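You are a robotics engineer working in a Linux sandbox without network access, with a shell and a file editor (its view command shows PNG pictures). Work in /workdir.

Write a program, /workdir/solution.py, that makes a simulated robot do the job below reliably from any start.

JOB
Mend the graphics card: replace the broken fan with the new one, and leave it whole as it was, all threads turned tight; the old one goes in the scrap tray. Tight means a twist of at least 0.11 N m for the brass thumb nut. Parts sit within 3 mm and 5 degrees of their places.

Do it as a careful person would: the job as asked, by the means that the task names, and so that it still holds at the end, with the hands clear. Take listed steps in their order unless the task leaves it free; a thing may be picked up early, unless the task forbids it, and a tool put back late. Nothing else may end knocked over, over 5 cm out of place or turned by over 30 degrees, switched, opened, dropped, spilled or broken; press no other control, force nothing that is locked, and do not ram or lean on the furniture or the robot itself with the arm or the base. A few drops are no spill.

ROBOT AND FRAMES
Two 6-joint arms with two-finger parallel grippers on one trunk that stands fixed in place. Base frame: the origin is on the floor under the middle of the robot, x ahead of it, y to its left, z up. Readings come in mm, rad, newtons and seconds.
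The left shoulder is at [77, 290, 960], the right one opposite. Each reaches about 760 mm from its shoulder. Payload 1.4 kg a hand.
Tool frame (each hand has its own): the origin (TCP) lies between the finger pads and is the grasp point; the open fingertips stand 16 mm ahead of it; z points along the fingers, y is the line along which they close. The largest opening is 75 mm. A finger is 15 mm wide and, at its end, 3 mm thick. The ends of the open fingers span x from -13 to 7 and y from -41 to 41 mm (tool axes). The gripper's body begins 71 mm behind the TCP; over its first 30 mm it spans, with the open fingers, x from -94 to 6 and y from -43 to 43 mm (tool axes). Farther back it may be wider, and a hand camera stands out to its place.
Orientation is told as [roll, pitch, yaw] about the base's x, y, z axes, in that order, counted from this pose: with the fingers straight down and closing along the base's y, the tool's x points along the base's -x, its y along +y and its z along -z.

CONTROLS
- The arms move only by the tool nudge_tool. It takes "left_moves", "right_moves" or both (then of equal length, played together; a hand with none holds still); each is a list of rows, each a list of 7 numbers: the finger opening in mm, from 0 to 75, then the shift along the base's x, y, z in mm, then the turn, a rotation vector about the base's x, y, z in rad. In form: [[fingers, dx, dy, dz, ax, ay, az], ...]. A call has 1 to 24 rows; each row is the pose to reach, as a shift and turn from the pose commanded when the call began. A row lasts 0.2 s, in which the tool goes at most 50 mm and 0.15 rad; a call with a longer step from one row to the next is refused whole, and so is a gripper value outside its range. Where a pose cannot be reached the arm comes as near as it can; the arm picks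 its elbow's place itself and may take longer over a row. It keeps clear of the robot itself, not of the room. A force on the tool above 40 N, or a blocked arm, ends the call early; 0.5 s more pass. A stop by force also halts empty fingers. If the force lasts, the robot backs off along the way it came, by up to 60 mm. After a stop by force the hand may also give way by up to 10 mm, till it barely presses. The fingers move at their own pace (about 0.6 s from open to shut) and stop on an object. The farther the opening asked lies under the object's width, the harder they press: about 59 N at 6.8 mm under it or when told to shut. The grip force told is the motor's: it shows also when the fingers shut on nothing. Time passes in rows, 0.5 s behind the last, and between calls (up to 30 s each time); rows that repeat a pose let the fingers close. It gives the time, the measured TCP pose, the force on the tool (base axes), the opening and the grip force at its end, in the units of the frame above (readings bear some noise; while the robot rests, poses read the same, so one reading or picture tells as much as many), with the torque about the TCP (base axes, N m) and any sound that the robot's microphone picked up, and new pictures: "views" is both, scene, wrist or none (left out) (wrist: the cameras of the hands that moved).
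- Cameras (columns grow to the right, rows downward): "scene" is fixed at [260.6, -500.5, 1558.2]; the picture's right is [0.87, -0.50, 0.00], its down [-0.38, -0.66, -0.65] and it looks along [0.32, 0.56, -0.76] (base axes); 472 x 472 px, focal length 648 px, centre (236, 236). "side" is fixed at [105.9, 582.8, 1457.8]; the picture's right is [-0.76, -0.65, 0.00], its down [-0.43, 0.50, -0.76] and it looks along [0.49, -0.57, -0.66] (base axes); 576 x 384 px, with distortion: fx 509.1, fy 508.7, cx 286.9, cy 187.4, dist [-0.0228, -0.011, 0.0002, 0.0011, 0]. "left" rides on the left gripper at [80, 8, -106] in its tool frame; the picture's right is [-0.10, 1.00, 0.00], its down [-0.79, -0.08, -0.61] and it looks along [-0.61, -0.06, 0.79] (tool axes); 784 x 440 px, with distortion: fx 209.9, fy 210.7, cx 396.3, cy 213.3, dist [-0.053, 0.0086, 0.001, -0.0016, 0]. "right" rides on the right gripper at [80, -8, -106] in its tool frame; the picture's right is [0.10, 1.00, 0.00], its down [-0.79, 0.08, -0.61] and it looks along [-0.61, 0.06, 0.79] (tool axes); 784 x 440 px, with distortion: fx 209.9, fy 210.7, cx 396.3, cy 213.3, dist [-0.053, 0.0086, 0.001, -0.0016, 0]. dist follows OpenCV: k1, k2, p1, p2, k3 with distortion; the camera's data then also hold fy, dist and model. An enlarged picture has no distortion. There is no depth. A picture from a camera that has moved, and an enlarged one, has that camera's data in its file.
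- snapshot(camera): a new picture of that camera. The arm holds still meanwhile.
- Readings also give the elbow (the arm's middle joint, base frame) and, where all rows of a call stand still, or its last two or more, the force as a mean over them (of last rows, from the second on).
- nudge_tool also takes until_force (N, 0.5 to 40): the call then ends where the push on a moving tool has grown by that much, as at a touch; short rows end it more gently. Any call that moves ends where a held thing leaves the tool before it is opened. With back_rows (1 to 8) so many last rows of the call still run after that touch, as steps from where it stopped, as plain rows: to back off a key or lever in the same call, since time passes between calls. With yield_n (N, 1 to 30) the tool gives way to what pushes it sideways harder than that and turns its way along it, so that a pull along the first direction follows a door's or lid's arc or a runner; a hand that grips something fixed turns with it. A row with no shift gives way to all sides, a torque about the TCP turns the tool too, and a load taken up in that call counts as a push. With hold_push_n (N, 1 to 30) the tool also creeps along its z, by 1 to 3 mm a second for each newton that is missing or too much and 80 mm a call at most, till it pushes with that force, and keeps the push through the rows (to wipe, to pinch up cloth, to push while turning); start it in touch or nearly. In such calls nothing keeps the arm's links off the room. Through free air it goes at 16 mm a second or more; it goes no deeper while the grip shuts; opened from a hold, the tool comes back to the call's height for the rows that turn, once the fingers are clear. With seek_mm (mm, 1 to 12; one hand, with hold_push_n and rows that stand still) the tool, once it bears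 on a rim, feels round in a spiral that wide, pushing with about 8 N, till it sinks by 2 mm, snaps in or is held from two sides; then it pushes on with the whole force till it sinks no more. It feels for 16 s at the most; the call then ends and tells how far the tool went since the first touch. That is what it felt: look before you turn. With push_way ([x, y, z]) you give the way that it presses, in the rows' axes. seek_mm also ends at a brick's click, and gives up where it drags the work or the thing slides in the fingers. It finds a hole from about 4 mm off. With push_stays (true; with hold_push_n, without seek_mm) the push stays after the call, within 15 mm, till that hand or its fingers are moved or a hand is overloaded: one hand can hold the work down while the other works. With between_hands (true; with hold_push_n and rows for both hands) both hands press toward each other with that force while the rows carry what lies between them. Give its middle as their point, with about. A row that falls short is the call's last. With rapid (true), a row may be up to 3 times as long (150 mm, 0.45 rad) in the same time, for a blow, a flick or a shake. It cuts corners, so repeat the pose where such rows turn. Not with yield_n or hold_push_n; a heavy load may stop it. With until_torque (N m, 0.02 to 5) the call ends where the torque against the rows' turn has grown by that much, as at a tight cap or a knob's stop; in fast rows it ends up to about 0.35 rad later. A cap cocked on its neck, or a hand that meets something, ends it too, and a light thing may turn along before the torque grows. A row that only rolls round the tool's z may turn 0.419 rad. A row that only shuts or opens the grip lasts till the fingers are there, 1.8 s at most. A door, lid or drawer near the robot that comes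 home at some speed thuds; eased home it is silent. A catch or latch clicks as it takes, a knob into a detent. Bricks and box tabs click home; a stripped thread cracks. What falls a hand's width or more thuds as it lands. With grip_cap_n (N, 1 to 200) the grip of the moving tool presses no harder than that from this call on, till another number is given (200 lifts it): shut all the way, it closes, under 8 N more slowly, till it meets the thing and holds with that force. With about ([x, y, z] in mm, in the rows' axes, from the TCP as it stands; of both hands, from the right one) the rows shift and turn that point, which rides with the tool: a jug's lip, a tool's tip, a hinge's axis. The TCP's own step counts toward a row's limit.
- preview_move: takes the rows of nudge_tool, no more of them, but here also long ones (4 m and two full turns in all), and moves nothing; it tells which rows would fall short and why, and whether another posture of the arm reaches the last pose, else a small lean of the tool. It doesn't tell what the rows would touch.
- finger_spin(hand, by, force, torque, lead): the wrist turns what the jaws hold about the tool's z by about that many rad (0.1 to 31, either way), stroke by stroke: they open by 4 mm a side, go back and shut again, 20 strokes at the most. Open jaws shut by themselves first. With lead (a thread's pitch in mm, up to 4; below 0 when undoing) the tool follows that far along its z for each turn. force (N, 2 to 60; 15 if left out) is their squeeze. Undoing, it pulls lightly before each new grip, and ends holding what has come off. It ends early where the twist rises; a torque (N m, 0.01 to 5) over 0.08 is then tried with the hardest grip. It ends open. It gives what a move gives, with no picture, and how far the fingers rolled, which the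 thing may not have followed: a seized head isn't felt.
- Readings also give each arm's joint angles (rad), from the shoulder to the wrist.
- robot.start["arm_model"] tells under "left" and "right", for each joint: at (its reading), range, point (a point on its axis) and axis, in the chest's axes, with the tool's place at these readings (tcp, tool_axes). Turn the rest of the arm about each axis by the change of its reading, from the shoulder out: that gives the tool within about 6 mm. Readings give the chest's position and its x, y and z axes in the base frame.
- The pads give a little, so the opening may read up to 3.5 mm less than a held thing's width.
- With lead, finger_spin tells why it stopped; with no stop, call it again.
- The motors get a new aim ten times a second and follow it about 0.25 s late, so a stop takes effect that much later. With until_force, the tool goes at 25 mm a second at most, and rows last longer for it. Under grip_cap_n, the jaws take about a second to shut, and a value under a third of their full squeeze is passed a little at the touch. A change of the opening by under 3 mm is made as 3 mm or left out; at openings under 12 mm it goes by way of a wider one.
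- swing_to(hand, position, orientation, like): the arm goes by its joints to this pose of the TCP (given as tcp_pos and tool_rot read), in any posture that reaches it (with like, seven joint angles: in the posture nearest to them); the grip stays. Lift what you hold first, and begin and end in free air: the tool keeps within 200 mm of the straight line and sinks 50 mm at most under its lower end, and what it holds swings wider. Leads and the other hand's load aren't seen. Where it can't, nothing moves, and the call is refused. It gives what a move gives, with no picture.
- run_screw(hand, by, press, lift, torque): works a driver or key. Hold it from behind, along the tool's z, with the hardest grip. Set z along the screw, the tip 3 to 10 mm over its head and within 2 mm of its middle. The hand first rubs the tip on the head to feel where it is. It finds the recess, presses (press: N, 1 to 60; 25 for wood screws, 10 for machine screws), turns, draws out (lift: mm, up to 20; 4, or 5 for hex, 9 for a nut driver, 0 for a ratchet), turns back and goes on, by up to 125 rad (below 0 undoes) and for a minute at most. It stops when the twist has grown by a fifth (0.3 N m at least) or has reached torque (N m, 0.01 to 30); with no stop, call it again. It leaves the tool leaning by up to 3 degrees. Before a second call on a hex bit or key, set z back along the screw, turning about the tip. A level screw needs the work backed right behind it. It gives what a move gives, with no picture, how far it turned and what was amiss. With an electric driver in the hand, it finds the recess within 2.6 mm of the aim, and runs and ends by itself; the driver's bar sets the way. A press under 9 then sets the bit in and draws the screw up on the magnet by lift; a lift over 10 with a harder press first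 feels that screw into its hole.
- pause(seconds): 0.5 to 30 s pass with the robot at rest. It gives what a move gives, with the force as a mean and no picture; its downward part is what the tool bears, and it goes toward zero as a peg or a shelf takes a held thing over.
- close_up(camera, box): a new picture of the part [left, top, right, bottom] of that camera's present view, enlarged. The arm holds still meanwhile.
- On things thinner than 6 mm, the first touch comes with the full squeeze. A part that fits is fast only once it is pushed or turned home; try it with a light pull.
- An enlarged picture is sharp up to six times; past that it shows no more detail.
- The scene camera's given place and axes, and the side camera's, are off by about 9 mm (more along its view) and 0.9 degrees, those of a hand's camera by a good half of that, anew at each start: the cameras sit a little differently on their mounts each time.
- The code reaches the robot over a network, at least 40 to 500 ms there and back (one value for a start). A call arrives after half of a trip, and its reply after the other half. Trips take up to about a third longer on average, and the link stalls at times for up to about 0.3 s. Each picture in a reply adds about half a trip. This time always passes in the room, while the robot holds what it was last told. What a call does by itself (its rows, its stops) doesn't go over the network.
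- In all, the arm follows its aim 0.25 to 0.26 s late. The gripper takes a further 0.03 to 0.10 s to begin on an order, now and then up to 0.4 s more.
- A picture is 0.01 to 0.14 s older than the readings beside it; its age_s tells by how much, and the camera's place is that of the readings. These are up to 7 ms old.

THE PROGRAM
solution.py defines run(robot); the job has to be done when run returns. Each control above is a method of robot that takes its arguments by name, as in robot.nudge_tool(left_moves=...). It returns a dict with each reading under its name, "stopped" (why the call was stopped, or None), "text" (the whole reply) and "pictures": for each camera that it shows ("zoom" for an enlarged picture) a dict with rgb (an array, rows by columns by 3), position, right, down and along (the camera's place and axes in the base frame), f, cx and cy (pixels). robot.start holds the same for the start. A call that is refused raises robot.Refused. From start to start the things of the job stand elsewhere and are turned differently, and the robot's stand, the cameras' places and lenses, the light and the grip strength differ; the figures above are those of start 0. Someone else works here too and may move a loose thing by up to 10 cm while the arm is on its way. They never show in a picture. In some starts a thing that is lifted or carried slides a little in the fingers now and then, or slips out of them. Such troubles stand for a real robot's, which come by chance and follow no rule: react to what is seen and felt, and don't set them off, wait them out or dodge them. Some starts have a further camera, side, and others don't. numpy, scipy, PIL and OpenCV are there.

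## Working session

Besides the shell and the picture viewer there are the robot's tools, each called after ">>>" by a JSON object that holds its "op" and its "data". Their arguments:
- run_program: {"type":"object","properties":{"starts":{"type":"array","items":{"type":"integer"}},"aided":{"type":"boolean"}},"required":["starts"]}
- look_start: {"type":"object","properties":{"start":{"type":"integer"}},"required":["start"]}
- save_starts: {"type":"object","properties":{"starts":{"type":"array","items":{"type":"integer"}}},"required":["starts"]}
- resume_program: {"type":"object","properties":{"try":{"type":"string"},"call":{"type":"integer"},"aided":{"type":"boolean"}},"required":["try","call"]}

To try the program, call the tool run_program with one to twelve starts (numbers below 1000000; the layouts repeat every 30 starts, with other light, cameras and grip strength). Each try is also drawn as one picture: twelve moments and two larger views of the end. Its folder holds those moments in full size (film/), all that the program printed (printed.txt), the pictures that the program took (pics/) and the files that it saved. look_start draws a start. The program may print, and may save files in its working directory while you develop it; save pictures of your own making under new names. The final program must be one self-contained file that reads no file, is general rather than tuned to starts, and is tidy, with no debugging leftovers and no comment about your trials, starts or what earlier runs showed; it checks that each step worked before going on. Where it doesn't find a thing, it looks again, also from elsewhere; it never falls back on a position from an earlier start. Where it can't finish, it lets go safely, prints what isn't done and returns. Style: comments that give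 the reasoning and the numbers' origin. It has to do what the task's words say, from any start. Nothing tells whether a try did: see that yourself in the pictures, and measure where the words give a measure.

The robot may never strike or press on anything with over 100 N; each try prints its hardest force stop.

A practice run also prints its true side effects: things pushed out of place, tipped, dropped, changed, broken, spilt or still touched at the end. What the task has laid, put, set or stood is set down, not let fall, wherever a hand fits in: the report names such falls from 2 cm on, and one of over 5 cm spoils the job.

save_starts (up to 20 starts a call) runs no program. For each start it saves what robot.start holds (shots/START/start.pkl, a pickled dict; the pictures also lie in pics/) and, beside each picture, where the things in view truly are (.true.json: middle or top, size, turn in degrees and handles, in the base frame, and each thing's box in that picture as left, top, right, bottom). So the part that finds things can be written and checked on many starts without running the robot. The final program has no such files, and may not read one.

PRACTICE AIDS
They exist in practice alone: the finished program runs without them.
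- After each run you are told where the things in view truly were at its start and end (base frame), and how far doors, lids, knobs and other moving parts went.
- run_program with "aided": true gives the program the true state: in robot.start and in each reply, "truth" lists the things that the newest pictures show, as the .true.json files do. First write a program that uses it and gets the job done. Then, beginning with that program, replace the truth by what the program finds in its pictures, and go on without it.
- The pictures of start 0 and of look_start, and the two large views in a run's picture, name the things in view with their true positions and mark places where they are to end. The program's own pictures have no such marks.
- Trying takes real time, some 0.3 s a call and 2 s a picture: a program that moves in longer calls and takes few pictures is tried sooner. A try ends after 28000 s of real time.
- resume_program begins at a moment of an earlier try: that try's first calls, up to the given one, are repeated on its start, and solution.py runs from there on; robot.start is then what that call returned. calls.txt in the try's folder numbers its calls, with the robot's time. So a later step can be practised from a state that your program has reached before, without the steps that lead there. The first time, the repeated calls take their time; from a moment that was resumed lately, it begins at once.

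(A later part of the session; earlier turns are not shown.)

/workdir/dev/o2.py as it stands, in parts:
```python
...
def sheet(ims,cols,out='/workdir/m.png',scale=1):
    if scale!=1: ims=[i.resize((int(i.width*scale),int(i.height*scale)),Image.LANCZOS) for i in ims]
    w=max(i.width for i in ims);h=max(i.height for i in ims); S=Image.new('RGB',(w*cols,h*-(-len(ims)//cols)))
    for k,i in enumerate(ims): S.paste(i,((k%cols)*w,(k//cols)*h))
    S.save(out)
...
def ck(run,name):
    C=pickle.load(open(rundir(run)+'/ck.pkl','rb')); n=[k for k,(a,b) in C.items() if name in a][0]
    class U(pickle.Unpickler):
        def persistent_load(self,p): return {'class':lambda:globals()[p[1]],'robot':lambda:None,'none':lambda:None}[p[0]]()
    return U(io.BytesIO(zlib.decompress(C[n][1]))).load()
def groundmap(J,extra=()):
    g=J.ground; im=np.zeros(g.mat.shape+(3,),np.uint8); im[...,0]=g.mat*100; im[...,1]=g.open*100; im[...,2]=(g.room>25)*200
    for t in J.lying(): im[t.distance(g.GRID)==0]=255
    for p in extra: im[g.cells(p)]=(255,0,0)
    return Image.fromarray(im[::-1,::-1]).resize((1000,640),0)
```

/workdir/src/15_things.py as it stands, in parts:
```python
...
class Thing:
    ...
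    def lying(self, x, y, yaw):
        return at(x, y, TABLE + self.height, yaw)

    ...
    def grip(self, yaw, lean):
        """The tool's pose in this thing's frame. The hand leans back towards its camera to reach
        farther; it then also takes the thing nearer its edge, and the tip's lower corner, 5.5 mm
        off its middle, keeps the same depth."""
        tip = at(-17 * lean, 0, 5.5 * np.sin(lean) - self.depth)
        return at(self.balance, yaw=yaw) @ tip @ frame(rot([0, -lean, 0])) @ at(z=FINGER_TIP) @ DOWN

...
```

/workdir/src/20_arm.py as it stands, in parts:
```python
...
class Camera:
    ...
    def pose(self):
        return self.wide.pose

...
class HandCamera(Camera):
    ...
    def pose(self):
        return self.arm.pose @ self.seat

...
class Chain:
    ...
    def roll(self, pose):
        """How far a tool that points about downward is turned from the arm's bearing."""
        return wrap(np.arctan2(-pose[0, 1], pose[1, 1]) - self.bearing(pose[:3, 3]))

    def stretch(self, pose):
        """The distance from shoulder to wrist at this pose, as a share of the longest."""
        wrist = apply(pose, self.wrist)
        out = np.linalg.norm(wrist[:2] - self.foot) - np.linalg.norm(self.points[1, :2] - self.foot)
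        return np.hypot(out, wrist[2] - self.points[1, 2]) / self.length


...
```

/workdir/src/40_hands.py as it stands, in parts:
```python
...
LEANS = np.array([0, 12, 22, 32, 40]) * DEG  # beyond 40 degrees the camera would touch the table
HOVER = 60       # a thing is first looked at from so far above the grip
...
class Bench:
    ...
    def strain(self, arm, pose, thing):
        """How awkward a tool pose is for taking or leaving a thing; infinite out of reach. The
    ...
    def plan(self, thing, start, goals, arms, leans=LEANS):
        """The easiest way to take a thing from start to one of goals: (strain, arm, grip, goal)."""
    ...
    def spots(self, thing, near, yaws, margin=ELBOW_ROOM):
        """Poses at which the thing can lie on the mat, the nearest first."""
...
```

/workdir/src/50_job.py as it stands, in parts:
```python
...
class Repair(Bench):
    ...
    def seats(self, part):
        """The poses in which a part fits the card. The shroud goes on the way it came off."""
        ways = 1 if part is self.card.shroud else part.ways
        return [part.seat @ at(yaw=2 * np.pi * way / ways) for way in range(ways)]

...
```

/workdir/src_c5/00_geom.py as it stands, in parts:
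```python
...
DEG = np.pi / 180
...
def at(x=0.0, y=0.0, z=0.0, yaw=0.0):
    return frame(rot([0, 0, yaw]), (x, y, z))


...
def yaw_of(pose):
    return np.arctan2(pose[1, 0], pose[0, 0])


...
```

```bash
cd /workdir && cat overview.txt; ls runs/022_start62 runs/022_start62/film; cat runs/022_start62/printed.txt | tail -20
```

```text
--- 0 ['scene', 'right', 'left', 'side'] [306.6, 127.5, 1007.1] [259.7, -74.8, 1004.3] [-0.3, 0.1, 960.0] [ 260.6 -500.5 1558.2]
    blue fan [433.0, 99.0, 764.0] [50.0, 50.0, 10.0] -44.0 [759.0, 769.0]
    brass thumb nut [405.0, 126.0, 780.0] [16.0, 16.0, 16.0] -44.0 [772.0, 788.0]
    brass thumb nut [502.0, 33.0, 780.0] [16.0, 16.0, 16.0] -44.0 [772.0, 788.0]
    broken fan [474.0, 60.0, 764.0] [50.0, 50.0, 10.0] -44.0 [759.0, 769.0]
    fan shroud [453.0, 80.0, 763.0] [158.0, 59.0, 19.0] -44.0 [753.0, 772.0]
    graphics card [445.0, 84.0, 760.0] [186.0, 86.0, 40.0] -44.0 [740.0, 780.0]
    new fan [358.0, -89.0, 745.0] [50.0, 50.0, 10.0] -90.0 [740.0, 750.0]
    scrap tray [570.0, -150.0, 753.0] [120.0, 110.0, 26.0] -90.0 [740.0, 766.0]
--- 1 ['scene', 'right', 'left', 'side'] [320.2, 437.5, 958.3] [270.3, 1.3, 959.1] [-0.0, -0.2, 960.0] [-445.1  872.3 1492.2]
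    blue fan [327.0, 330.0, 764.0] [50.0, 50.0, 10.0] -112.0 [759.0, 769.0]
    brass thumb nut [292.0, 242.0, 780.0] [16.0, 16.0, 16.0] -112.0 [772.0, 788.0]
    brass thumb nut [342.0, 366.0, 780.0] [16.0, 16.0, 16.0] -112.0 [772.0, 788.0]
    broken fan [307.0, 278.0, 764.0] [50.0, 50.0, 10.0] -112.0 [759.0, 769.0]
    fan shroud [317.0, 304.0, 763.0] [158.0, 59.0, 19.0] -112.0 [753.0, 772.0]
    graphics card [318.0, 313.0, 760.0] [186.0, 86.0, 40.0] -112.0 [740.0, 780.0]
    leaflet [706.0, 304.0, 873.0] [420.0, 193.0, 265.0] -84.0 [740.0, 1005.0]
    new fan [471.0, 153.0, 745.0] [50.0, 50.0, 10.0] 18.0 [740.0, 750.0]
    scrap tray [278.0, 51.0, 753.0] [120.0, 110.0, 26.0] 89.0 [740.0, 766.0]
--- 2 ['scene', 'right', 'left', 'side'] [298.7, 147.2, 1013.1] [264.7, -63.7, 959.6] [-0.0, -0.0, 960.0] [ 249.9  -82.8 1726.2]
    blue fan [472.0, 143.0, 764.0] [50.0, 50.0, 10.0] -96.0 [759.0, 769.0]
    brass thumb nut [462.0, 48.0, 780.0] [16.0, 16.0, 16.0] -96.0 [772.0, 788.0]
    brass thumb nut [477.0, 182.0, 780.0] [16.0, 16.0, 16.0] -96.0 [772.0, 788.0]
    broken fan [467.0, 87.0, 764.0] [50.0, 50.0, 10.0] -96.0 [759.0, 769.0]
    fan shroud [469.0, 115.0, 763.0] [158.0, 59.0, 19.0] -96.0 [753.0, 772.0]
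    graphics card [467.0, 124.0, 760.0] [186.0, 86.0, 40.0] -96.0 [740.0, 780.0]
    new fan [621.0, -97.0, 745.0] [50.0, 50.0, 10.0] 156.0 [740.0, 750.0]
    scrap tray [440.0, -205.0, 753.0] [120.0, 110.0, 26.0] -64.0 [740.0, 766.0]
--- 3 ['scene', 'right', 'left', 'side'] [290.1, 163.1, 985.8] [310.7, -115.9, 958.5] [-0.1, 0.1, 960.2] [ 442.2 -635.9 1451.9]
    blue fan [425.0, 117.0, 764.0] [50.0, 50.0, 10.0] -112.0 [759.0, 769.0]
    brass thumb nut [390.0, 29.0, 780.0] [16.0, 16.0, 16.0] -112.0 [772.0, 788.0]
    brass thumb nut [440.0, 153.0, 780.0] [16.0, 16.0, 16.0] -112.0 [772.0, 788.0]
    broken fan [405.0, 65.0, 764.0] [50.0, 50.0, 10.0] -112.0 [759.0, 769.0]
    fan shroud [415.0, 91.0, 763.0] [158.0, 59.0, 19.0] -112.0 [753.0, 772.0]
    graphics card [416.0, 100.0, 760.0] [186.0, 86.0, 40.0] -112.0 [740.0, 780.0]
    leaflet [620.0, 385.0, 873.0] [420.0, 193.0, 265.0] -60.0 [740.0, 1005.0]
    new fan [490.0, -119.0, 745.0] [50.0, 50.0, 10.0] -160.0 [740.0, 750.0]
    scrap tray [630.0, -22.0, 753.0] [120.0, 110.0, 26.0] -41.0 [740.0, 766.0]
--- 4 ['scene', 'right', 'left', 'side'] [276.1, 187.6, 1017.0] [268.8, -41.2, 960.2] [-0.1, -0.0, 960.2] [ -57.1  667.8 1340. ]
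    blue fan [454.0, 144.0, 764.0] [50.0, 50.0, 10.0] -45.0 [759.0, 769.0]
    brass thumb nut [426.0, 172.0, 780.0] [16.0, 16.0, 16.0] -45.0 [772.0, 788.0]
    brass thumb nut [522.0, 78.0, 780.0] [16.0, 16.0, 16.0] -45.0 [772.0, 788.0]
    broken fan [494.0, 105.0, 764.0] [50.0, 50.0, 10.0] -45.0 [759.0, 769.0]
    fan shroud [474.0, 125.0, 763.0] [158.0, 59.0, 19.0] -45.0 [753.0, 772.0]
    graphics card [466.0, 129.0, 760.0] [186.0, 86.0, 40.0] -45.0 [740.0, 780.0]
    new fan [634.0, 106.0, 745.0] [50.0, 50.0, 10.0] 177.0 [740.0, 750.0]
    scrap tray [438.0, -153.0, 753.0] [120.0, 110.0, 26.0] 23.0 [740.0, 766.0]
--- 5 ['scene', 'right', 'left', 'side'] [290.9, 164.0, 986.2] [315.8, -102.1, 958.3] [0.2, 0.0, 960.1] [ 470.3 -515.9 1575.8]
    blue fan [570.0, 163.0, 764.0] [50.0, 50.0, 10.0] -131.0 [759.0, 769.0]
    brass thumb nut [508.0, 91.0, 780.0] [16.0, 16.0, 16.0] -131.0 [772.0, 788.0]
    brass thumb nut [595.0, 193.0, 780.0] [16.0, 16.0, 16.0] -131.0 [772.0, 788.0]
    broken fan [534.0, 121.0, 764.0] [50.0, 50.0, 10.0] -131.0 [759.0, 769.0]
    fan shroud [552.0, 142.0, 763.0] [158.0, 59.0, 19.0] -131.0 [753.0, 772.0]
    graphics card [555.0, 151.0, 760.0] [186.0, 86.0, 40.0] -131.0 [740.0, 780.0]
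    new fan [525.0, -223.0, 745.0] [50.0, 50.0, 10.0] 167.0 [740.0, 750.0]
    scrap tray [670.0, -150.0, 753.0] [120.0, 110.0, 26.0] -90.0 [740.0, 766.0]
--- 6 ['scene', 'right', 'left', 'side'] [344.6, 306.8, 958.1] [268.6, -19.4, 959.8] [-0.0, -0.0, 959.9] [ 258.5 -483.5 1414.5]
    blue fan [462.0, 183.0, 764.0] [50.0, 50.0, 10.0] -130.0 [759.0, 769.0]
    brass thumb nut [401.0, 111.0, 780.0] [16.0, 16.0, 16.0] -130.0 [772.0, 788.0]
    brass thumb nut [487.0, 213.0, 780.0] [16.0, 16.0, 16.0] -130.0 [772.0, 788.0]
    broken fan [426.0, 141.0, 764.0] [50.0, 50.0, 10.0] -130.0 [759.0, 769.0]
    fan shroud [444.0, 162.0, 763.0] [158.0, 59.0, 19.0] -130.0 [753.0, 772.0]
    graphics card [447.0, 171.0, 760.0] [186.0, 86.0, 40.0] -130.0 [740.0, 780.0]
    new fan [596.0, 174.0, 745.0] [50.0, 50.0, 10.0] -16.0 [740.0, 750.0]
    scrap tray [558.0, -62.0, 753.0] [120.0, 110.0, 26.0] -63.0 [740.0, 766.0]
--- 7 ['scene', 'right', 'left', 'side'] [323.6, 227.0, 957.7] [266.0, -44.8, 959.0] [-0.1, 0.0, 959.8] [ 283.8 -600.5 1404.4]
    blue fan [492.0, 134.0, 764.0] [50.0, 50.0, 10.0] -70.0 [759.0, 769.0]
    brass thumb nut [478.0, 171.0, 780.0] [16.0, 16.0, 16.0] -70.0 [772.0, 788.0]
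    brass thumb nut [525.0, 45.0, 780.0] [16.0, 16.0, 16.0] -70.0 [772.0, 788.0]
    broken fan [511.0, 82.0, 764.0] [50.0, 50.0, 10.0] -70.0 [759.0, 769.0]
    fan shroud [502.0, 108.0, 763.0] [158.0, 59.0, 19.0] -70.0 [753.0, 772.0]
    graphics card [496.0, 115.0, 760.0] [186.0, 86.0, 40.0] -70.0 [740.0, 780.0]
    leaflet [731.0, 196.0, 873.0] [420.0, 193.0, 265.0] -84.0 [740.0, 1005.0]
    new fan [327.0, 146.0, 745.0] [50.0, 50.0, 10.0] 122.0 [740.0, 750.0]
    scrap tray [374.0, -131.0, 753.0] [120.0, 110.0, 26.0] 13.0 [740.0, 766.0]
--- 8 ['scene', 'right', 'left', 'side'] [341.7, 401.4, 957.5] [270.4, 7.8, 959.4] [0.0, 0.1, 959.9] [ -67.3  680.2 1331.9]
    blue fan [455.0, 274.0, 764.0] [50.0, 50.0, 10.0] -148.0 [759.0, 769.0]
    brass thumb nut [374.0, 223.0, 780.0] [16.0, 16.0, 16.0] -148.0 [772.0, 788.0]
    brass thumb nut [488.0, 294.0, 780.0] [16.0, 16.0, 16.0] -148.0 [772.0, 788.0]
    broken fan [407.0, 244.0, 764.0] [50.0, 50.0, 10.0] -148.0 [759.0, 769.0]
    fan shroud [431.0, 259.0, 763.0] [158.0, 59.0, 19.0] -148.0 [753.0, 772.0]
    graphics card [437.0, 266.0, 760.0] [186.0, 86.0, 40.0] -148.0 [740.0, 780.0]
    new fan [385.0, 103.0, 745.0] [50.0, 50.0, 10.0] 176.0 [740.0, 750.0]
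    scrap tray [564.0, 50.0, 753.0] [120.0, 110.0, 26.0] 168.0 [740.0, 766.0]
--- 9 ['scene', 'right', 'left', 'side'] [353.8, 174.9, 958.2] [307.4, -124.1, 988.0] [-0.0, -0.1, 960.1] [ 744.9 -422.2 1527.9]
    blue fan [469.0, 61.0, 764.0] [50.0, 50.0, 10.0] -105.0 [759.0, 769.0]
    brass thumb nut [444.0, -31.0, 780.0] [16.0, 16.0, 16.0] -105.0 [772.0, 788.0]
    brass thumb nut [480.0, 98.0, 780.0] [16.0, 16.0, 16.0] -105.0 [772.0, 788.0]
    broken fan [455.0, 7.0, 764.0] [50.0, 50.0, 10.0] -105.0 [759.0, 769.0]
    fan shroud [462.0, 34.0, 763.0] [158.0, 59.0, 19.0] -105.0 [753.0, 772.0]
    graphics card [461.0, 43.0, 760.0] [186.0, 86.0, 40.0] -105.0 [740.0, 780.0]
    leaflet [600.0, 364.0, 873.0] [420.0, 193.0, 265.0] -38.0 [740.0, 1005.0]
    new fan [300.0, 151.0, 745.0] [50.0, 50.0, 10.0] -157.0 [740.0, 750.0]
    scrap tray [651.0, -56.0, 753.0] [120.0, 110.0, 26.0] -45.0 [740.0, 766.0]
--- 10 ['scene', 'right', 'left', 'side'] [311.2, 537.5, 959.0] [313.8, -105.7, 959.2] [-0.0, -0.2, 960.0] [ 866.5  631.2 1488.2]
    blue fan [539.0, 122.0, 764.0] [50.0, 50.0, 10.0] -67.0 [759.0, 769.0]
    brass thumb nut [523.0, 157.0, 780.0] [16.0, 16.0, 16.0] -67.0 [772.0, 788.0]
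    brass thumb nut [577.0, 34.0, 780.0] [16.0, 16.0, 16.0] -67.0 [772.0, 788.0]
    broken fan [561.0, 70.0, 764.0] [50.0, 50.0, 10.0] -67.0 [759.0, 769.0]
    fan shroud [550.0, 96.0, 763.0] [158.0, 59.0, 19.0] -67.0 [753.0, 772.0]
    graphics card [544.0, 103.0, 760.0] [186.0, 86.0, 40.0] -67.0 [740.0, 780.0]
    new fan [365.0, -101.0, 745.0] [50.0, 50.0, 10.0] 7.0 [740.0, 750.0]
    scrap tray [570.0, -150.0, 753.0] [120.0, 110.0, 26.0] -90.0 [740.0, 766.0]
--- 11 ['scene', 'right', 'left', 'side'] [306.4, 250.4, 957.6] [269.3, -10.1, 958.7] [-0.0, 0.0, 959.8] [ 361.1  636.1 1583.9]
    blue fan [552.0, 268.0, 764.0] [50.0, 50.0, 10.0] -155.0 [759.0, 769.0]
    brass thumb nut [466.0, 229.0, 780.0] [16.0, 16.0, 16.0] -155.0 [772.0, 788.0]
    brass thumb nut [588.0, 284.0, 780.0] [16.0, 16.0, 16.0] -155.0 [772.0, 788.0]
    broken fan [502.0, 245.0, 764.0] [50.0, 50.0, 10.0] -155.0 [759.0, 769.0]
    fan shroud [527.0, 257.0, 763.0] [158.0, 59.0, 19.0] -155.0 [753.0, 772.0]
    graphics card [534.0, 263.0, 760.0] [186.0, 86.0, 40.0] -155.0 [740.0, 780.0]
    new fan [543.0, 55.0, 745.0] [50.0, 50.0, 10.0] 121.0 [740.0, 750.0]
    scrap tray [423.0, -82.0, 753.0] [120.0, 110.0, 26.0] -67.0 [740.0, 766.0]
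--- 12 ['scene', 'right', 'left', 'side'] [338.1, 290.4, 958.1] [266.2, -43.0, 958.7] [0.1, -0.2, 960.1] [ 597.1 -367.8 1561.9]
    blue fan [430.0, 208.0, 764.0] [50.0, 50.0, 10.0] -134.0 [759.0, 769.0]
    brass thumb nut [364.0, 139.0, 780.0] [16.0, 16.0, 16.0] -134.0 [772.0, 788.0]
    brass thumb nut [457.0, 236.0, 780.0] [16.0, 16.0, 16.0] -134.0 [772.0, 788.0]
    broken fan [391.0, 168.0, 764.0] [50.0, 50.0, 10.0] -134.0 [759.0, 769.0]
    fan shroud [410.0, 188.0, 763.0] [158.0, 59.0, 19.0] -134.0 [753.0, 772.0]
    graphics card [414.0, 196.0, 760.0] [186.0, 86.0, 40.0] -134.0 [740.0, 780.0]
    leaflet [725.0, 198.0, 873.0] [420.0, 193.0, 265.0] -79.0 [740.0, 1005.0]
    new fan [492.0, 0.0, 745.0] [50.0, 50.0, 10.0] -54.0 [740.0, 750.0]
    scrap tray [570.0, -150.0, 753.0] [120.0, 110.0, 26.0] -90.0 [740.0, 766.0]
--- 13 ['scene', 'right', 'left', 'side'] [311.8, 244.3, 957.3] [269.2, -23.1, 958.5] [0.0, 0.1, 959.9] [ 283.5 -572.9 1480. ]
    blue fan [543.0, 242.0, 764.0] [50.0, 50.0, 10.0] -51.0 [759.0, 769.0]
    brass thumb nut [519.0, 272.0, 780.0] [16.0, 16.0, 16.0] -51.0 [772.0, 788.0]
    brass thumb nut [603.0, 168.0, 780.0] [16.0, 16.0, 16.0] -51.0 [772.0, 788.0]
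    broken fan [579.0, 198.0, 764.0] [50.0, 50.0, 10.0] -51.0 [759.0, 769.0]
    fan shroud [561.0, 220.0, 763.0] [158.0, 59.0, 19.0] -51.0 [753.0, 772.0]
    graphics card [553.0, 225.0, 760.0] [186.0, 86.0, 40.0] -51.0 [740.0, 780.0]
    new fan [328.0, -154.0, 745.0] [50.0, 50.0, 10.0] 42.0 [740.0, 750.0]
    scrap tray [434.0, -5.0, 753.0] [120.0, 110.0, 26.0] 81.0 [740.0, 766.0]
--- 14 ['scene', 'right', 'left', 'side'] [287.7, 372.3, 957.7] [269.1, 13.7, 958.9] [0.1, -0.0, 960.0] [ 724.4  681.5 1423.6]
    blue fan [381.0, 278.0, 764.0] [50.0, 50.0, 10.0] -75.0 [759.0, 769.0]
    brass thumb nut [371.0, 316.0, 780.0] [16.0, 16.0, 16.0] -75.0 [772.0, 788.0]
    brass thumb nut [406.0, 187.0, 780.0] [16.0, 16.0, 16.0] -75.0 [772.0, 788.0]
    broken fan [396.0, 224.0, 764.0] [50.0, 50.0, 10.0] -75.0 [759.0, 769.0]
    fan shroud [389.0, 251.0, 763.0] [158.0, 59.0, 19.0] -75.0 [753.0, 772.0]
    graphics card [384.0, 259.0, 760.0] [186.0, 86.0, 40.0] -75.0 [740.0, 780.0]
    new fan [506.0, 125.0, 745.0] [50.0, 50.0, 10.0] 113.0 [740.0, 750.0]
    scrap tray [375.0, -44.0, 753.0] [120.0, 110.0, 26.0] 5.0 [740.0, 766.0]
--- 15 ['scene', 'right', 'left', 'side'] [287.5, 169.3, 1007.1] [317.9, -93.7, 958.4] [0.0, -0.1, 960.1] [ 258.1  828.7 1343.2]
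    blue fan [403.0, 133.0, 764.0] [50.0, 50.0, 10.0] -54.0 [759.0, 769.0]
    brass thumb nut [380.0, 165.0, 780.0] [16.0, 16.0, 16.0] -54.0 [772.0, 788.0]
    brass thumb nut [459.0, 56.0, 780.0] [16.0, 16.0, 16.0] -54.0 [772.0, 788.0]
    broken fan [436.0, 88.0, 764.0] [50.0, 50.0, 10.0] -54.0 [759.0, 769.0]
    fan shroud [420.0, 111.0, 763.0] [158.0, 59.0, 19.0] -54.0 [753.0, 772.0]
    graphics card [412.0, 116.0, 760.0] [186.0, 86.0, 40.0] -54.0 [740.0, 780.0]
    leaflet [675.0, 260.0, 873.0] [420.0, 193.0, 265.0] -91.0 [740.0, 1005.0]
    new fan [370.0, -178.0, 745.0] [50.0, 50.0, 10.0] -123.0 [740.0, 750.0]
    scrap tray [520.0, -100.0, 753.0] [120.0, 110.0, 26.0] -90.0 [740.0, 766.0]
--- 16 ['scene', 'right', 'left', 'side'] [334.2, 213.3, 982.8] [311.8, -113.6, 958.5] [-0.0, -0.1, 960.0] [ 649.3  566.7 1465.2]
    blue fan [416.0, 127.0, 764.0] [50.0, 50.0, 10.0] -20.0 [759.0, 769.0]
    brass thumb nut [379.0, 140.0, 780.0] [16.0, 16.0, 16.0] -20.0 [772.0, 788.0]
    brass thumb nut [506.0, 95.0, 780.0] [16.0, 16.0, 16.0] -20.0 [772.0, 788.0]
    broken fan [469.0, 108.0, 764.0] [50.0, 50.0, 10.0] -20.0 [759.0, 769.0]
    fan shroud [442.0, 118.0, 763.0] [158.0, 59.0, 19.0] -20.0 [753.0, 772.0]
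    graphics card [433.0, 118.0, 760.0] [186.0, 86.0, 40.0] -20.0 [740.0, 780.0]
    new fan [458.0, -147.0, 745.0] [50.0, 50.0, 10.0] -112.0 [740.0, 750.0]
    scrap tray [570.0, -150.0, 753.0] [120.0, 110.0, 26.0] -90.0 [740.0, 766.0]
--- 17 ['scene', 'right', 'left', 'side'] [243.2, 311.3, 958.0] [267.9, 37.4, 958.9] [0.0, 0.2, 959.9] [ 750.7  590.2 1530.4]
    blue fan [517.0, 364.0, 764.0] [50.0, 50.0, 10.0] -103.0 [759.0, 769.0]
    brass thumb nut [496.0, 272.0, 780.0] [16.0, 16.0, 16.0] -103.0 [772.0, 788.0]
    brass thumb nut [525.0, 402.0, 780.0] [16.0, 16.0, 16.0] -103.0 [772.0, 788.0]
    broken fan [505.0, 310.0, 764.0] [50.0, 50.0, 10.0] -103.0 [759.0, 769.0]
    fan shroud [511.0, 337.0, 763.0] [158.0, 59.0, 19.0] -103.0 [753.0, 772.0]
    graphics card [510.0, 346.0, 760.0] [186.0, 86.0, 40.0] -103.0 [740.0, 780.0]
    new fan [333.0, 108.0, 745.0] [50.0, 50.0, 10.0] -134.0 [740.0, 750.0]
    scrap tray [379.0, -10.0, 753.0] [120.0, 110.0, 26.0] -166.0 [740.0, 766.0]
--- 18 ['scene', 'right', 'left', 'side'] [289.3, 271.4, 957.8] [265.7, -54.8, 958.6] [0.0, -0.1, 960.0] [ 224.7  844.7 1320. ]
    blue fan [458.0, 201.0, 764.0] [50.0, 50.0, 10.0] -137.0 [759.0, 769.0]
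    brass thumb nut [388.0, 137.0, 780.0] [16.0, 16.0, 16.0] -137.0 [772.0, 788.0]
    brass thumb nut [487.0, 228.0, 780.0] [16.0, 16.0, 16.0] -137.0 [772.0, 788.0]
    broken fan [417.0, 163.0, 764.0] [50.0, 50.0, 10.0] -137.0 [759.0, 769.0]
    fan shroud [437.0, 182.0, 763.0] [158.0, 59.0, 19.0] -137.0 [753.0, 772.0]
    graphics card [442.0, 191.0, 760.0] [186.0, 86.0, 40.0] -137.0 [740.0, 780.0]
    new fan [282.0, -59.0, 745.0] [50.0, 50.0, 10.0] -46.0 [740.0, 750.0]
    scrap tray [435.0, -33.0, 753.0] [120.0, 110.0, 26.0] -7.0 [740.0, 766.0]
--- 19 ['scene', 'right', 'left', 'side'] [328.9, 221.6, 957.8] [269.4, -45.3, 958.2] [0.1, 0.0, 960.0] [ -58.9  838.5 1599.8]
    blue fan [441.0, 216.0, 764.0] [50.0, 50.0, 10.0] -24.0 [759.0, 769.0]
    brass thumb nut [406.0, 231.0, 780.0] [16.0, 16.0, 16.0] -24.0 [772.0, 788.0]
    brass thumb nut [528.0, 178.0, 780.0] [16.0, 16.0, 16.0] -24.0 [772.0, 788.0]
    broken fan [493.0, 193.0, 764.0] [50.0, 50.0, 10.0] -24.0 [759.0, 769.0]
    fan shroud [467.0, 205.0, 763.0] [158.0, 59.0, 19.0] -24.0 [753.0, 772.0]
    graphics card [458.0, 205.0, 760.0] [186.0, 86.0, 40.0] -24.0 [740.0, 780.0]
    new fan [460.0, -57.0, 745.0] [50.0, 50.0, 10.0] 166.0 [740.0, 750.0]
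    scrap tray [570.0, -150.0, 753.0] [120.0, 110.0, 26.0] -90.0 [740.0, 766.0]
--- 20 ['scene', 'right', 'left', 'side'] [256.2, 470.7, 1001.2] [260.4, -69.8, 1006.8] [0.1, -0.2, 960.0] [ 157.9 -441.1 1564.8]
    blue fan [562.0, 117.0, 764.0] [50.0, 50.0, 10.0] -104.0 [759.0, 769.0]
    brass thumb nut [539.0, 24.0, 780.0] [16.0, 16.0, 16.0] -104.0 [772.0, 788.0]
    brass thumb nut [571.0, 154.0, 780.0] [16.0, 16.0, 16.0] -104.0 [772.0, 788.0]
    broken fan [549.0, 62.0, 764.0] [50.0, 50.0, 10.0] -104.0 [759.0, 769.0]
    fan shroud [555.0, 89.0, 763.0] [158.0, 59.0, 19.0] -104.0 [753.0, 772.0]
    graphics card [554.0, 99.0, 760.0] [186.0, 86.0, 40.0] -104.0 [740.0, 780.0]
    new fan [437.0, -32.0, 745.0] [50.0, 50.0, 10.0] 88.0 [740.0, 750.0]
    scrap tray [520.0, -250.0, 753.0] [120.0, 110.0, 26.0] -90.0 [740.0, 766.0]
--- 21 ['scene', 'right', 'left', 'side'] [298.3, 145.2, 1023.0] [311.2, -119.8, 988.8] [-0.0, -0.2, 959.9] [  76.   655.2 1363.1]
    blue fan [521.0, 130.0, 764.0] [50.0, 50.0, 10.0] -69.0 [759.0, 769.0]
    brass thumb nut [508.0, 166.0, 780.0] [16.0, 16.0, 16.0] -69.0 [772.0, 788.0]
    brass thumb nut [555.0, 41.0, 780.0] [16.0, 16.0, 16.0] -69.0 [772.0, 788.0]
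    broken fan [541.0, 77.0, 764.0] [50.0, 50.0, 10.0] -69.0 [759.0, 769.0]
    fan shroud [531.0, 103.0, 763.0] [158.0, 59.0, 19.0] -69.0 [753.0, 772.0]
    graphics card [525.0, 111.0, 760.0] [186.0, 86.0, 40.0] -69.0 [740.0, 780.0]
    new fan [344.0, -178.0, 745.0] [50.0, 50.0, 10.0] 177.0 [740.0, 750.0]
    scrap tray [515.0, -129.0, 753.0] [120.0, 110.0, 26.0] 137.0 [740.0, 766.0]
--- 22 ['scene', 'right', 'left', 'side'] [306.0, 248.5, 956.9] [270.6, 3.2, 959.5] [0.1, -0.0, 959.9] [ 253.8  751.8 1379.7]
    blue fan [367.0, 182.0, 764.0] [50.0, 50.0, 10.0] -59.0 [759.0, 769.0]
    brass thumb nut [348.0, 215.0, 780.0] [16.0, 16.0, 16.0] -59.0 [772.0, 788.0]
    brass thumb nut [416.0, 100.0, 780.0] [16.0, 16.0, 16.0] -59.0 [772.0, 788.0]
    broken fan [396.0, 134.0, 764.0] [50.0, 50.0, 10.0] -59.0 [759.0, 769.0]
    fan shroud [382.0, 158.0, 763.0] [158.0, 59.0, 19.0] -59.0 [753.0, 772.0]
    graphics card [375.0, 164.0, 760.0] [186.0, 86.0, 40.0] -59.0 [740.0, 780.0]
    new fan [414.0, 9.0, 745.0] [50.0, 50.0, 10.0] 32.0 [740.0, 750.0]
    scrap tray [539.0, 108.0, 753.0] [120.0, 110.0, 26.0] -2.0 [740.0, 766.0]
--- 23 ['scene', 'right', 'left', 'side'] [377.5, 200.9, 958.6] [252.6, -97.3, 1001.2] [0.0, 0.1, 960.1] [ 118.6  637.6 1134.6]
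    blue fan [544.0, 99.0, 764.0] [50.0, 50.0, 10.0] -100.0 [759.0, 769.0]
    brass thumb nut [528.0, 6.0, 780.0] [16.0, 16.0, 16.0] -100.0 [772.0, 788.0]
    brass thumb nut [551.0, 138.0, 780.0] [16.0, 16.0, 16.0] -100.0 [772.0, 788.0]
    broken fan [534.0, 44.0, 764.0] [50.0, 50.0, 10.0] -100.0 [759.0, 769.0]
    fan shroud [539.0, 72.0, 763.0] [158.0, 59.0, 19.0] -100.0 [753.0, 772.0]
    graphics card [538.0, 81.0, 760.0] [186.0, 86.0, 40.0] -100.0 [740.0, 780.0]
    leaflet [762.0, 8.0, 873.0] [420.0, 193.0, 265.0] -81.0 [740.0, 1005.0]
    new fan [353.0, -50.0, 745.0] [50.0, 50.0, 10.0] 51.0 [740.0, 750.0]
    scrap tray [448.0, -257.0, 753.0] [120.0, 110.0, 26.0] -38.0 [740.0, 766.0]
--- 24 ['scene', 'right', 'left', 'side'] [318.7, 232.5, 1018.1] [269.4, -36.0, 958.1] [-0.0, 0.0, 960.0] [ 360.3 -522.1 1498.5]
    blue fan [438.0, 240.0, 764.0] [50.0, 50.0, 10.0] -76.0 [759.0, 769.0]
    brass thumb nut [428.0, 277.0, 780.0] [16.0, 16.0, 16.0] -76.0 [772.0, 788.0]
    brass thumb nut [461.0, 148.0, 780.0] [16.0, 16.0, 16.0] -76.0 [772.0, 788.0]
    broken fan [452.0, 185.0, 764.0] [50.0, 50.0, 10.0] -76.0 [759.0, 769.0]
    fan shroud [445.0, 212.0, 763.0] [158.0, 59.0, 19.0] -76.0 [753.0, 772.0]
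    graphics card [440.0, 220.0, 760.0] [186.0, 86.0, 40.0] -76.0 [740.0, 780.0]
    new fan [591.0, 133.0, 745.0] [50.0, 50.0, 10.0] 42.0 [740.0, 750.0]
    scrap tray [570.0, -150.0, 753.0] [120.0, 110.0, 26.0] -90.0 [740.0, 766.0]
--- 25 ['scene', 'right', 'left', 'side'] [296.7, 261.8, 957.6] [269.2, 7.9, 984.7] [0.1, -0.1, 960.1] [ 239.4 -433.6 1541.2]
    blue fan [445.0, 284.0, 764.0] [50.0, 50.0, 10.0] -55.0 [759.0, 769.0]
    brass thumb nut [423.0, 316.0, 780.0] [16.0, 16.0, 16.0] -55.0 [772.0, 788.0]
    brass thumb nut [499.0, 206.0, 780.0] [16.0, 16.0, 16.0] -55.0 [772.0, 788.0]
    broken fan [477.0, 238.0, 764.0] [50.0, 50.0, 10.0] -55.0 [759.0, 769.0]
    fan shroud [461.0, 261.0, 763.0] [158.0, 59.0, 19.0] -55.0 [753.0, 772.0]
    graphics card [453.0, 267.0, 760.0] [186.0, 86.0, 40.0] -55.0 [740.0, 780.0]
    new fan [353.0, -112.0, 745.0] [50.0, 50.0, 10.0] -54.0 [740.0, 750.0]
    scrap tray [486.0, 42.0, 753.0] [120.0, 110.0, 26.0] 53.0 [740.0, 766.0]
--- 26 ['scene', 'right', 'left', 'side'] [337.2, 205.4, 957.6] [268.8, -20.3, 959.3] [0.1, -0.1, 960.0] [ -19.1  967.3 1701.2]
    blue fan [453.0, 207.0, 764.0] [50.0, 50.0, 10.0] -119.0 [759.0, 769.0]
    brass thumb nut [406.0, 125.0, 780.0] [16.0, 16.0, 16.0] -119.0 [772.0, 788.0]
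    brass thumb nut [472.0, 241.0, 780.0] [16.0, 16.0, 16.0] -119.0 [772.0, 788.0]
    broken fan [425.0, 159.0, 764.0] [50.0, 50.0, 10.0] -119.0 [759.0, 769.0]
    fan shroud [439.0, 183.0, 763.0] [158.0, 59.0, 19.0] -119.0 [753.0, 772.0]
    graphics card [441.0, 192.0, 760.0] [186.0, 86.0, 40.0] -119.0 [740.0, 780.0]
    leaflet [685.0, 283.0, 873.0] [420.0, 193.0, 265.0] -98.0 [740.0, 1005.0]
    new fan [369.0, -81.0, 745.0] [50.0, 50.0, 10.0] 54.0 [740.0, 750.0]
    scrap tray [520.0, -50.0, 753.0] [120.0, 110.0, 26.0] -90.0 [740.0, 766.0]
--- 27 ['scene', 'right', 'left', 'side'] [344.2, 193.2, 958.3] [263.4, -75.0, 1015.1] [0.1, 0.0, 960.1] [  88.4 -862.1 1541.2]
    blue fan [493.0, 80.0, 764.0] [50.0, 50.0, 10.0] -91.0 [759.0, 769.0]
    brass thumb nut [492.0, -15.0, 780.0] [16.0, 16.0, 16.0] -91.0 [772.0, 788.0]
    brass thumb nut [494.0, 119.0, 780.0] [16.0, 16.0, 16.0] -91.0 [772.0, 788.0]
    broken fan [492.0, 24.0, 764.0] [50.0, 50.0, 10.0] -91.0 [759.0, 769.0]
    fan shroud [493.0, 52.0, 763.0] [158.0, 59.0, 19.0] -91.0 [753.0, 772.0]
    graphics card [490.0, 60.0, 760.0] [186.0, 86.0, 40.0] -91.0 [740.0, 780.0]
    new fan [596.0, 34.0, 745.0] [50.0, 50.0, 10.0] 45.0 [740.0, 750.0]
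--- 28 ['scene', 'right', 'left', 'side'] [343.7, 191.3, 958.3] [258.2, -85.1, 1011.7] [-0.0, 0.1, 960.0] [ 274.6 -432.1 1556.2]
    blue fan [535.0, 176.0, 764.0] [50.0, 50.0, 10.0] -140.0 [759.0, 769.0]
    brass thumb nut [463.0, 115.0, 780.0] [16.0, 16.0, 16.0] -140.0 [772.0, 788.0]
    brass thumb nut [565.0, 201.0, 780.0] [16.0, 16.0, 16.0] -140.0 [772.0, 788.0]
    broken fan [492.0, 140.0, 764.0] [50.0, 50.0, 10.0] -140.0 [759.0, 769.0]
    fan shroud [514.0, 158.0, 763.0] [158.0, 59.0, 19.0] -140.0 [753.0, 772.0]
    graphics card [519.0, 166.0, 760.0] [186.0, 86.0, 40.0] -140.0 [740.0, 780.0]
    leaflet [763.0, 270.0, 873.0] [420.0, 193.0, 265.0] -86.0 [740.0, 1005.0]
    new fan [377.0, -81.0, 745.0] [50.0, 50.0, 10.0] 88.0 [740.0, 750.0]
    scrap tray [517.0, -102.0, 753.0] [120.0, 110.0, 26.0] -59.0 [740.0, 766.0]
--- 29 ['scene', 'right', 'left', 'side'] [316.2, 531.5, 960.0] [314.5, -102.2, 958.8] [-0.2, -0.2, 960.2] [ 320.5 -616.3 1376.5]
    blue fan [526.0, 112.0, 764.0] [50.0, 50.0, 10.0] -29.0 [759.0, 769.0]
    brass thumb nut [492.0, 130.0, 780.0] [16.0, 16.0, 16.0] -29.0 [772.0, 788.0]
    brass thumb nut [610.0, 66.0, 780.0] [16.0, 16.0, 16.0] -29.0 [772.0, 788.0]
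    broken fan [575.0, 85.0, 764.0] [50.0, 50.0, 10.0] -29.0 [759.0, 769.0]
    fan shroud [551.0, 98.0, 763.0] [158.0, 59.0, 19.0] -29.0 [753.0, 772.0]
    graphics card [542.0, 100.0, 760.0] [186.0, 86.0, 40.0] -29.0 [740.0, 780.0]
    new fan [328.0, -182.0, 745.0] [50.0, 50.0, 10.0] 45.0 [740.0, 750.0]
    scrap tray [471.0, -121.0, 753.0] [120.0, 110.0, 26.0] -133.0 [740.0, 766.0]
runs/022_start62:
calls.txt
ck.pkl
film
film.png
log.pkl
pics
printed.txt
solution.py
trace.txt

runs/022_start62/film:
00_0s.png
01_26s.png
02_53s.png
03_85s.png
04_108s.png
05_140s.png
06_169s.png
07_216s.png
08_271s.png
09_341s.png
10_428s.png
11_504s.png
Trying to fit the new fan: the new fan is out of reach.
Trying to fit the new fan: the new fan is out of reach.
Trying to fit the new fan: the new fan is out of reach.
Trying to fit the new fan: the new fan is out of reach.
Trying to fit the new fan: the new fan is out of reach.
Trying to fit the new fan: the new fan is out of reach.
Not done: fit the new fan; fit the shroud; see how the shroud sits; screw on the thumb nut at the card's end; screw on the thumb nut by the bracket; put the card back; take the hands clear
calls 230 sim 503.8 real 777
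```

```bash
cd /workdir && cat > t.py <<'E'
exec(open('dev/o2.py').read())
ims=[]
for r in ('022_start62','022_start64'):
    J=ck(r,'fit the new fan'); fan=J.card.new_fan
    print(r,[(t.name,t.pose[:3,3].round(),round(yaw_of(t.pose)/DEG)) for t in J.lying()])
    for arm in J.arms:
        print(arm.side,arm.chain.foot,arm.chain.length, arm.errors[:7])
        for lean in LEANS:
            print('  lean',round(lean/DEG),[(round(arm.chain.stretch(fan.pose@fan.grip(np.pi/2*w,lean)),3),round(arm.chain.stretch(at(z=HOVER)@fan.pose@fan.grip(np.pi/2*w,lean)),3),round(arm.chain.roll(fan.pose@fan.grip(np.pi/2*w,lean)),1),round(J.strain(arm,fan.pose@fan.grip(np.pi/2*w,lean),fan),0)) for w in range(4)])
    yaws = np.arange(0, fan.period or 1, 30 * DEG)
    S=list(itertools.islice(J.spots(fan, np.array([340, 0]), yaws), 0, 200, 7))
    goals=[J.card.pose@s for s in J.seats(fan)]
    for spot in S:
        turned = [spot @ at(yaw=2 * np.pi * way / fan.ways) for way in range(fan.ways)]
        first = J.plan(fan, fan.pose, turned, J.arms)
        print(spot[:2,3],round(yaw_of(spot)/DEG),first[0], J.plan(fan,spot,goals,[J.left],LEANS[:1])[0])
    ims.append(groundmap(J,[s[:3,3] for s in S]))
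sheet(ims,1,scale=.7)
E
python3 t.py | sed 's/np.float64//g'
```

```text
022_start62 [('card', array([441., 135., 772.]), -95), ('scrap tray', array([ 448., -197.,  766.]), -63), ('shroud', array([519., 294., 759.]), -65), ('broken fan', array([ 452., -195.,  752.]), -150), ('new fan', array([618., -84., 750.]), -22), ("thumb nut at the card's end", array([402.,  -6., 756.]), -156), ('thumb nut by the bracket', array([447., 280., 756.]), 175)]
left [ 60.  300.1] 516.2791201656861 [ 0.   -0.01 -0.01  0.05  0.01 -0.07 -5.83]
  lean 0 [((1.358), (1.37), (0.2), inf), ((1.26), (1.272), (1.8), inf), ((1.193), (1.205), (-2.9), inf), ((1.296), (1.308), (-1.4), inf)]
  lean 12 [((1.25), (1.263), (0.2), inf), ((1.282), (1.294), (1.8), inf), ((1.302), (1.315), (-2.9), inf), ((1.271), (1.284), (-1.4), inf)]
  lean 22 [((1.159), (1.172), (0.2), inf), ((1.306), (1.317), (1.8), inf), ((1.392), (1.403), (-2.9), inf), ((1.255), (1.268), (-1.4), inf)]
  lean 32 [((1.071), (1.082), (0.2), inf), ((1.334), (1.343), (1.8), inf), ((1.479), (1.488), (-2.9), inf), ((1.246), (1.256), (-1.4), inf)]
  lean 40 [((1.005), (1.014), (0.2), inf), ((1.359), (1.365), (1.8), inf), ((1.545), (1.551), (-2.9), inf), ((1.243), (1.251), (-1.4), inf)]
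right [  60.  -299.9] 516.1931586159761 [-0.    0.   -0.02  0.03 -0.02  0.02 -5.79]
  lean 0 [((1.185), (1.198), (-0.8), inf), ((1.182), (1.195), (0.8), inf), ((1.062), (1.076), (2.4), inf), ((1.066), (1.08), (-2.3), inf)]
  lean 12 [((1.103), (1.118), (-0.8), inf), ((1.104), (1.119), (0.8), inf), ((1.142), (1.157), (2.4), inf), ((1.142), (1.156), (-2.3), inf)]
  lean 22 [((1.038), (1.053), (-0.8), inf), ((1.043), (1.058), (0.8), inf), ((1.212), (1.224), (2.4), inf), ((1.207), (1.22), (-2.3), inf)]
  lean 32 [((0.979), (0.992), (-0.8), inf), ((0.988), (1.001), (0.8), inf), ((1.281), (1.29), (2.4), inf), ((1.273), (1.283), (-2.3), inf)]
  lean 40 [((0.937), (0.947), (-0.8), (47.0)), ((0.95), (0.96), (0.8), (64.0)), ((1.334), (1.341), (2.4), inf), ((1.325), (1.332), (-2.4), inf)]
[415. -80.] 0 88.85328884301708 inf
[460. -35.] 60 92.78636766903801 inf
[475. -20.] 60 103.79836809631843 inf
[475. -50.] 30 87.49132448433565 inf
[490. -20.] 60 103.86197538687506 inf
[490. -65.] 0 88.5820638012651 inf
[505. -20.] 30 87.49608528613106 inf
[505. -50.] 60 104.14733935124298 inf
[520.  10.] 0 106.99462057843601 inf
[505. -80.] 60 95.43212093103304 inf
[520. -65.] 0 88.45970796317081 inf
[535.  10.] 30 87.50268997290209 inf
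[535.  25.] 60 88.35301476808593 inf
[535.  40.] 0 102.34477947742772 inf
[535.  55.] 30 134.8422339715381 inf
[535.  70.] 30 146.92421699623424 inf
[550.  10.] 60 103.9061233213628 inf
[550.  25.] 0 194.241698527134 inf
[550. -35.] 30 102.90297584046542 inf
[550. -50.] 60 104.33127047417152 inf
[535. 100.] 0 inf inf
[550.  70.] 60 103.93849145973537 inf
[565.  -5.] 0 88.69231445407829 inf
[565. -20.] 30 102.90090037178032 inf
[550.  85.] 30 121.47884990224142 inf
[565.  40.] 60 88.3783284819228 inf
[ 535. -125.] 30 103.02712201062965 inf
[565. -65.] 0 88.309876878289 inf
[ 550. -110.] 0 88.0845344346738 inf
022_start64 [('card', array([437., 127., 772.]), -89), ('scrap tray', array([ 446., -145.,  764.]), 23), ('shroud', array([521., 235., 759.]), -58), ('broken fan', array([ 450., -144.,  752.]), -150), ('new fan', array([639., 108., 750.]), -3), ("thumb nut at the card's end", array([401., -22., 756.]), -149), ('thumb nut by the bracket', array([417., 265., 756.]), -178)]
left [ 60.1 300. ] 516.1611706008806 [-0.   -0.    0.01  0.06  0.02 -0.01 -1.7 ]
  lean 0 [((1.228), (1.241), (0.3), inf), ((1.127), (1.141), (1.8), inf), ((1.064), (1.078), (-2.9), inf), ((1.17), (1.183), (-1.3), inf)]
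  lean 12 [((1.121), (1.135), (0.3), inf), ((1.154), (1.168), (1.8), inf), ((1.172), (1.186), (-2.9), inf), ((1.139), (1.154), (-1.3), inf)]
  lean 22 [((1.031), (1.046), (0.3), inf), ((1.183), (1.196), (1.9), inf), ((1.262), (1.274), (-2.9), inf), ((1.12), (1.134), (-1.3), inf)]
  lean 32 [((0.944), (0.957), (0.3), (41.0)), ((1.215), (1.226), (1.9), inf), ((1.348), (1.357), (-2.9), inf), ((1.108), (1.119), (-1.3), inf)]
  lean 40 [((0.879), (0.889), (0.3), (146.0)), ((1.244), (1.251), (1.9), inf), ((1.413), (1.419), (-2.9), inf), ((1.104), (1.112), (-1.3), inf)]
right [  60.1 -300. ] 516.2899042256969 [ 0.01  0.02 -0.04  0.01  0.02  0.02 -4.02]
  lean 0 [((1.402), (1.413), (-0.7), inf), ((1.39), (1.401), (0.9), inf), ((1.269), (1.281), (2.5), inf), ((1.283), (1.294), (-2.2), inf)]
  lean 12 [((1.315), (1.327), (-0.7), inf), ((1.32), (1.332), (0.9), inf), ((1.356), (1.368), (2.5), inf), ((1.351), (1.363), (-2.3), inf)]
  lean 22 [((1.244), (1.256), (-0.7), inf), ((1.265), (1.277), (0.9), inf), ((1.43), (1.441), (2.5), inf), ((1.411), (1.422), (-2.3), inf)]
  lean 32 [((1.177), (1.188), (-0.7), inf), ((1.215), (1.225), (0.9), inf), ((1.503), (1.511), (2.5), inf), ((1.472), (1.481), (-2.3), inf)]
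  lean 40 [((1.129), (1.137), (-0.7), inf), ((1.181), (1.188), (0.9), inf), ((1.559), (1.564), (2.5), inf), ((1.52), (1.526), (-2.3), inf)]
[475. -20.] 0 74.34425888251106 inf
[520.  -5.] 60 100.76230523771059 inf
[520. -35.] 60 100.79375157102754 inf
[535. -20.] 0 73.99580533789879 inf
[535. -35.] 30 101.54224175194122 inf
[535. -65.] 30 106.17692378794655 inf
[550.  10.] 60 100.74638726860448 inf
[535.  85.] 0 80.98801740381194 inf
[550. -50.] 0 187.24943498671158 inf
[550. -65.] 0 192.54240091932138 inf
[550. -80.] 30 291.54987169207914 inf
[565.  10.] 60 100.74590314009686 inf
[550.  85.] 0 83.19362254061126 inf
[565.  40.] 30 102.13473332294652 inf
[565.  55.] 30 85.93918100963464 inf
[565.  70.] 0 101.52480896403472 inf
[580.  -5.] 30 112.81552897786402 inf
[565.  85.] 60 100.80849691446458 inf
[580. -35.] 0 192.5378908604518 inf
[565. -95.] 30 275.03497086961045 inf
[580.  55.] 60 100.77539852650418 inf
[580.  70.] 30 87.79381878119855 inf
[580. -80.] 60 217.64665410666316 inf
[595.  10.] 0 291.96505711100633 inf
[595.  25.] 30 86.16819311308373 inf
[595.  40.] 30 83.35470937482948 inf
[595. -50.] 60 291.9146977002158 inf
[595. -65.] 0 inf inf
[595.  70.] 30 78.43556980362291 inf
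```

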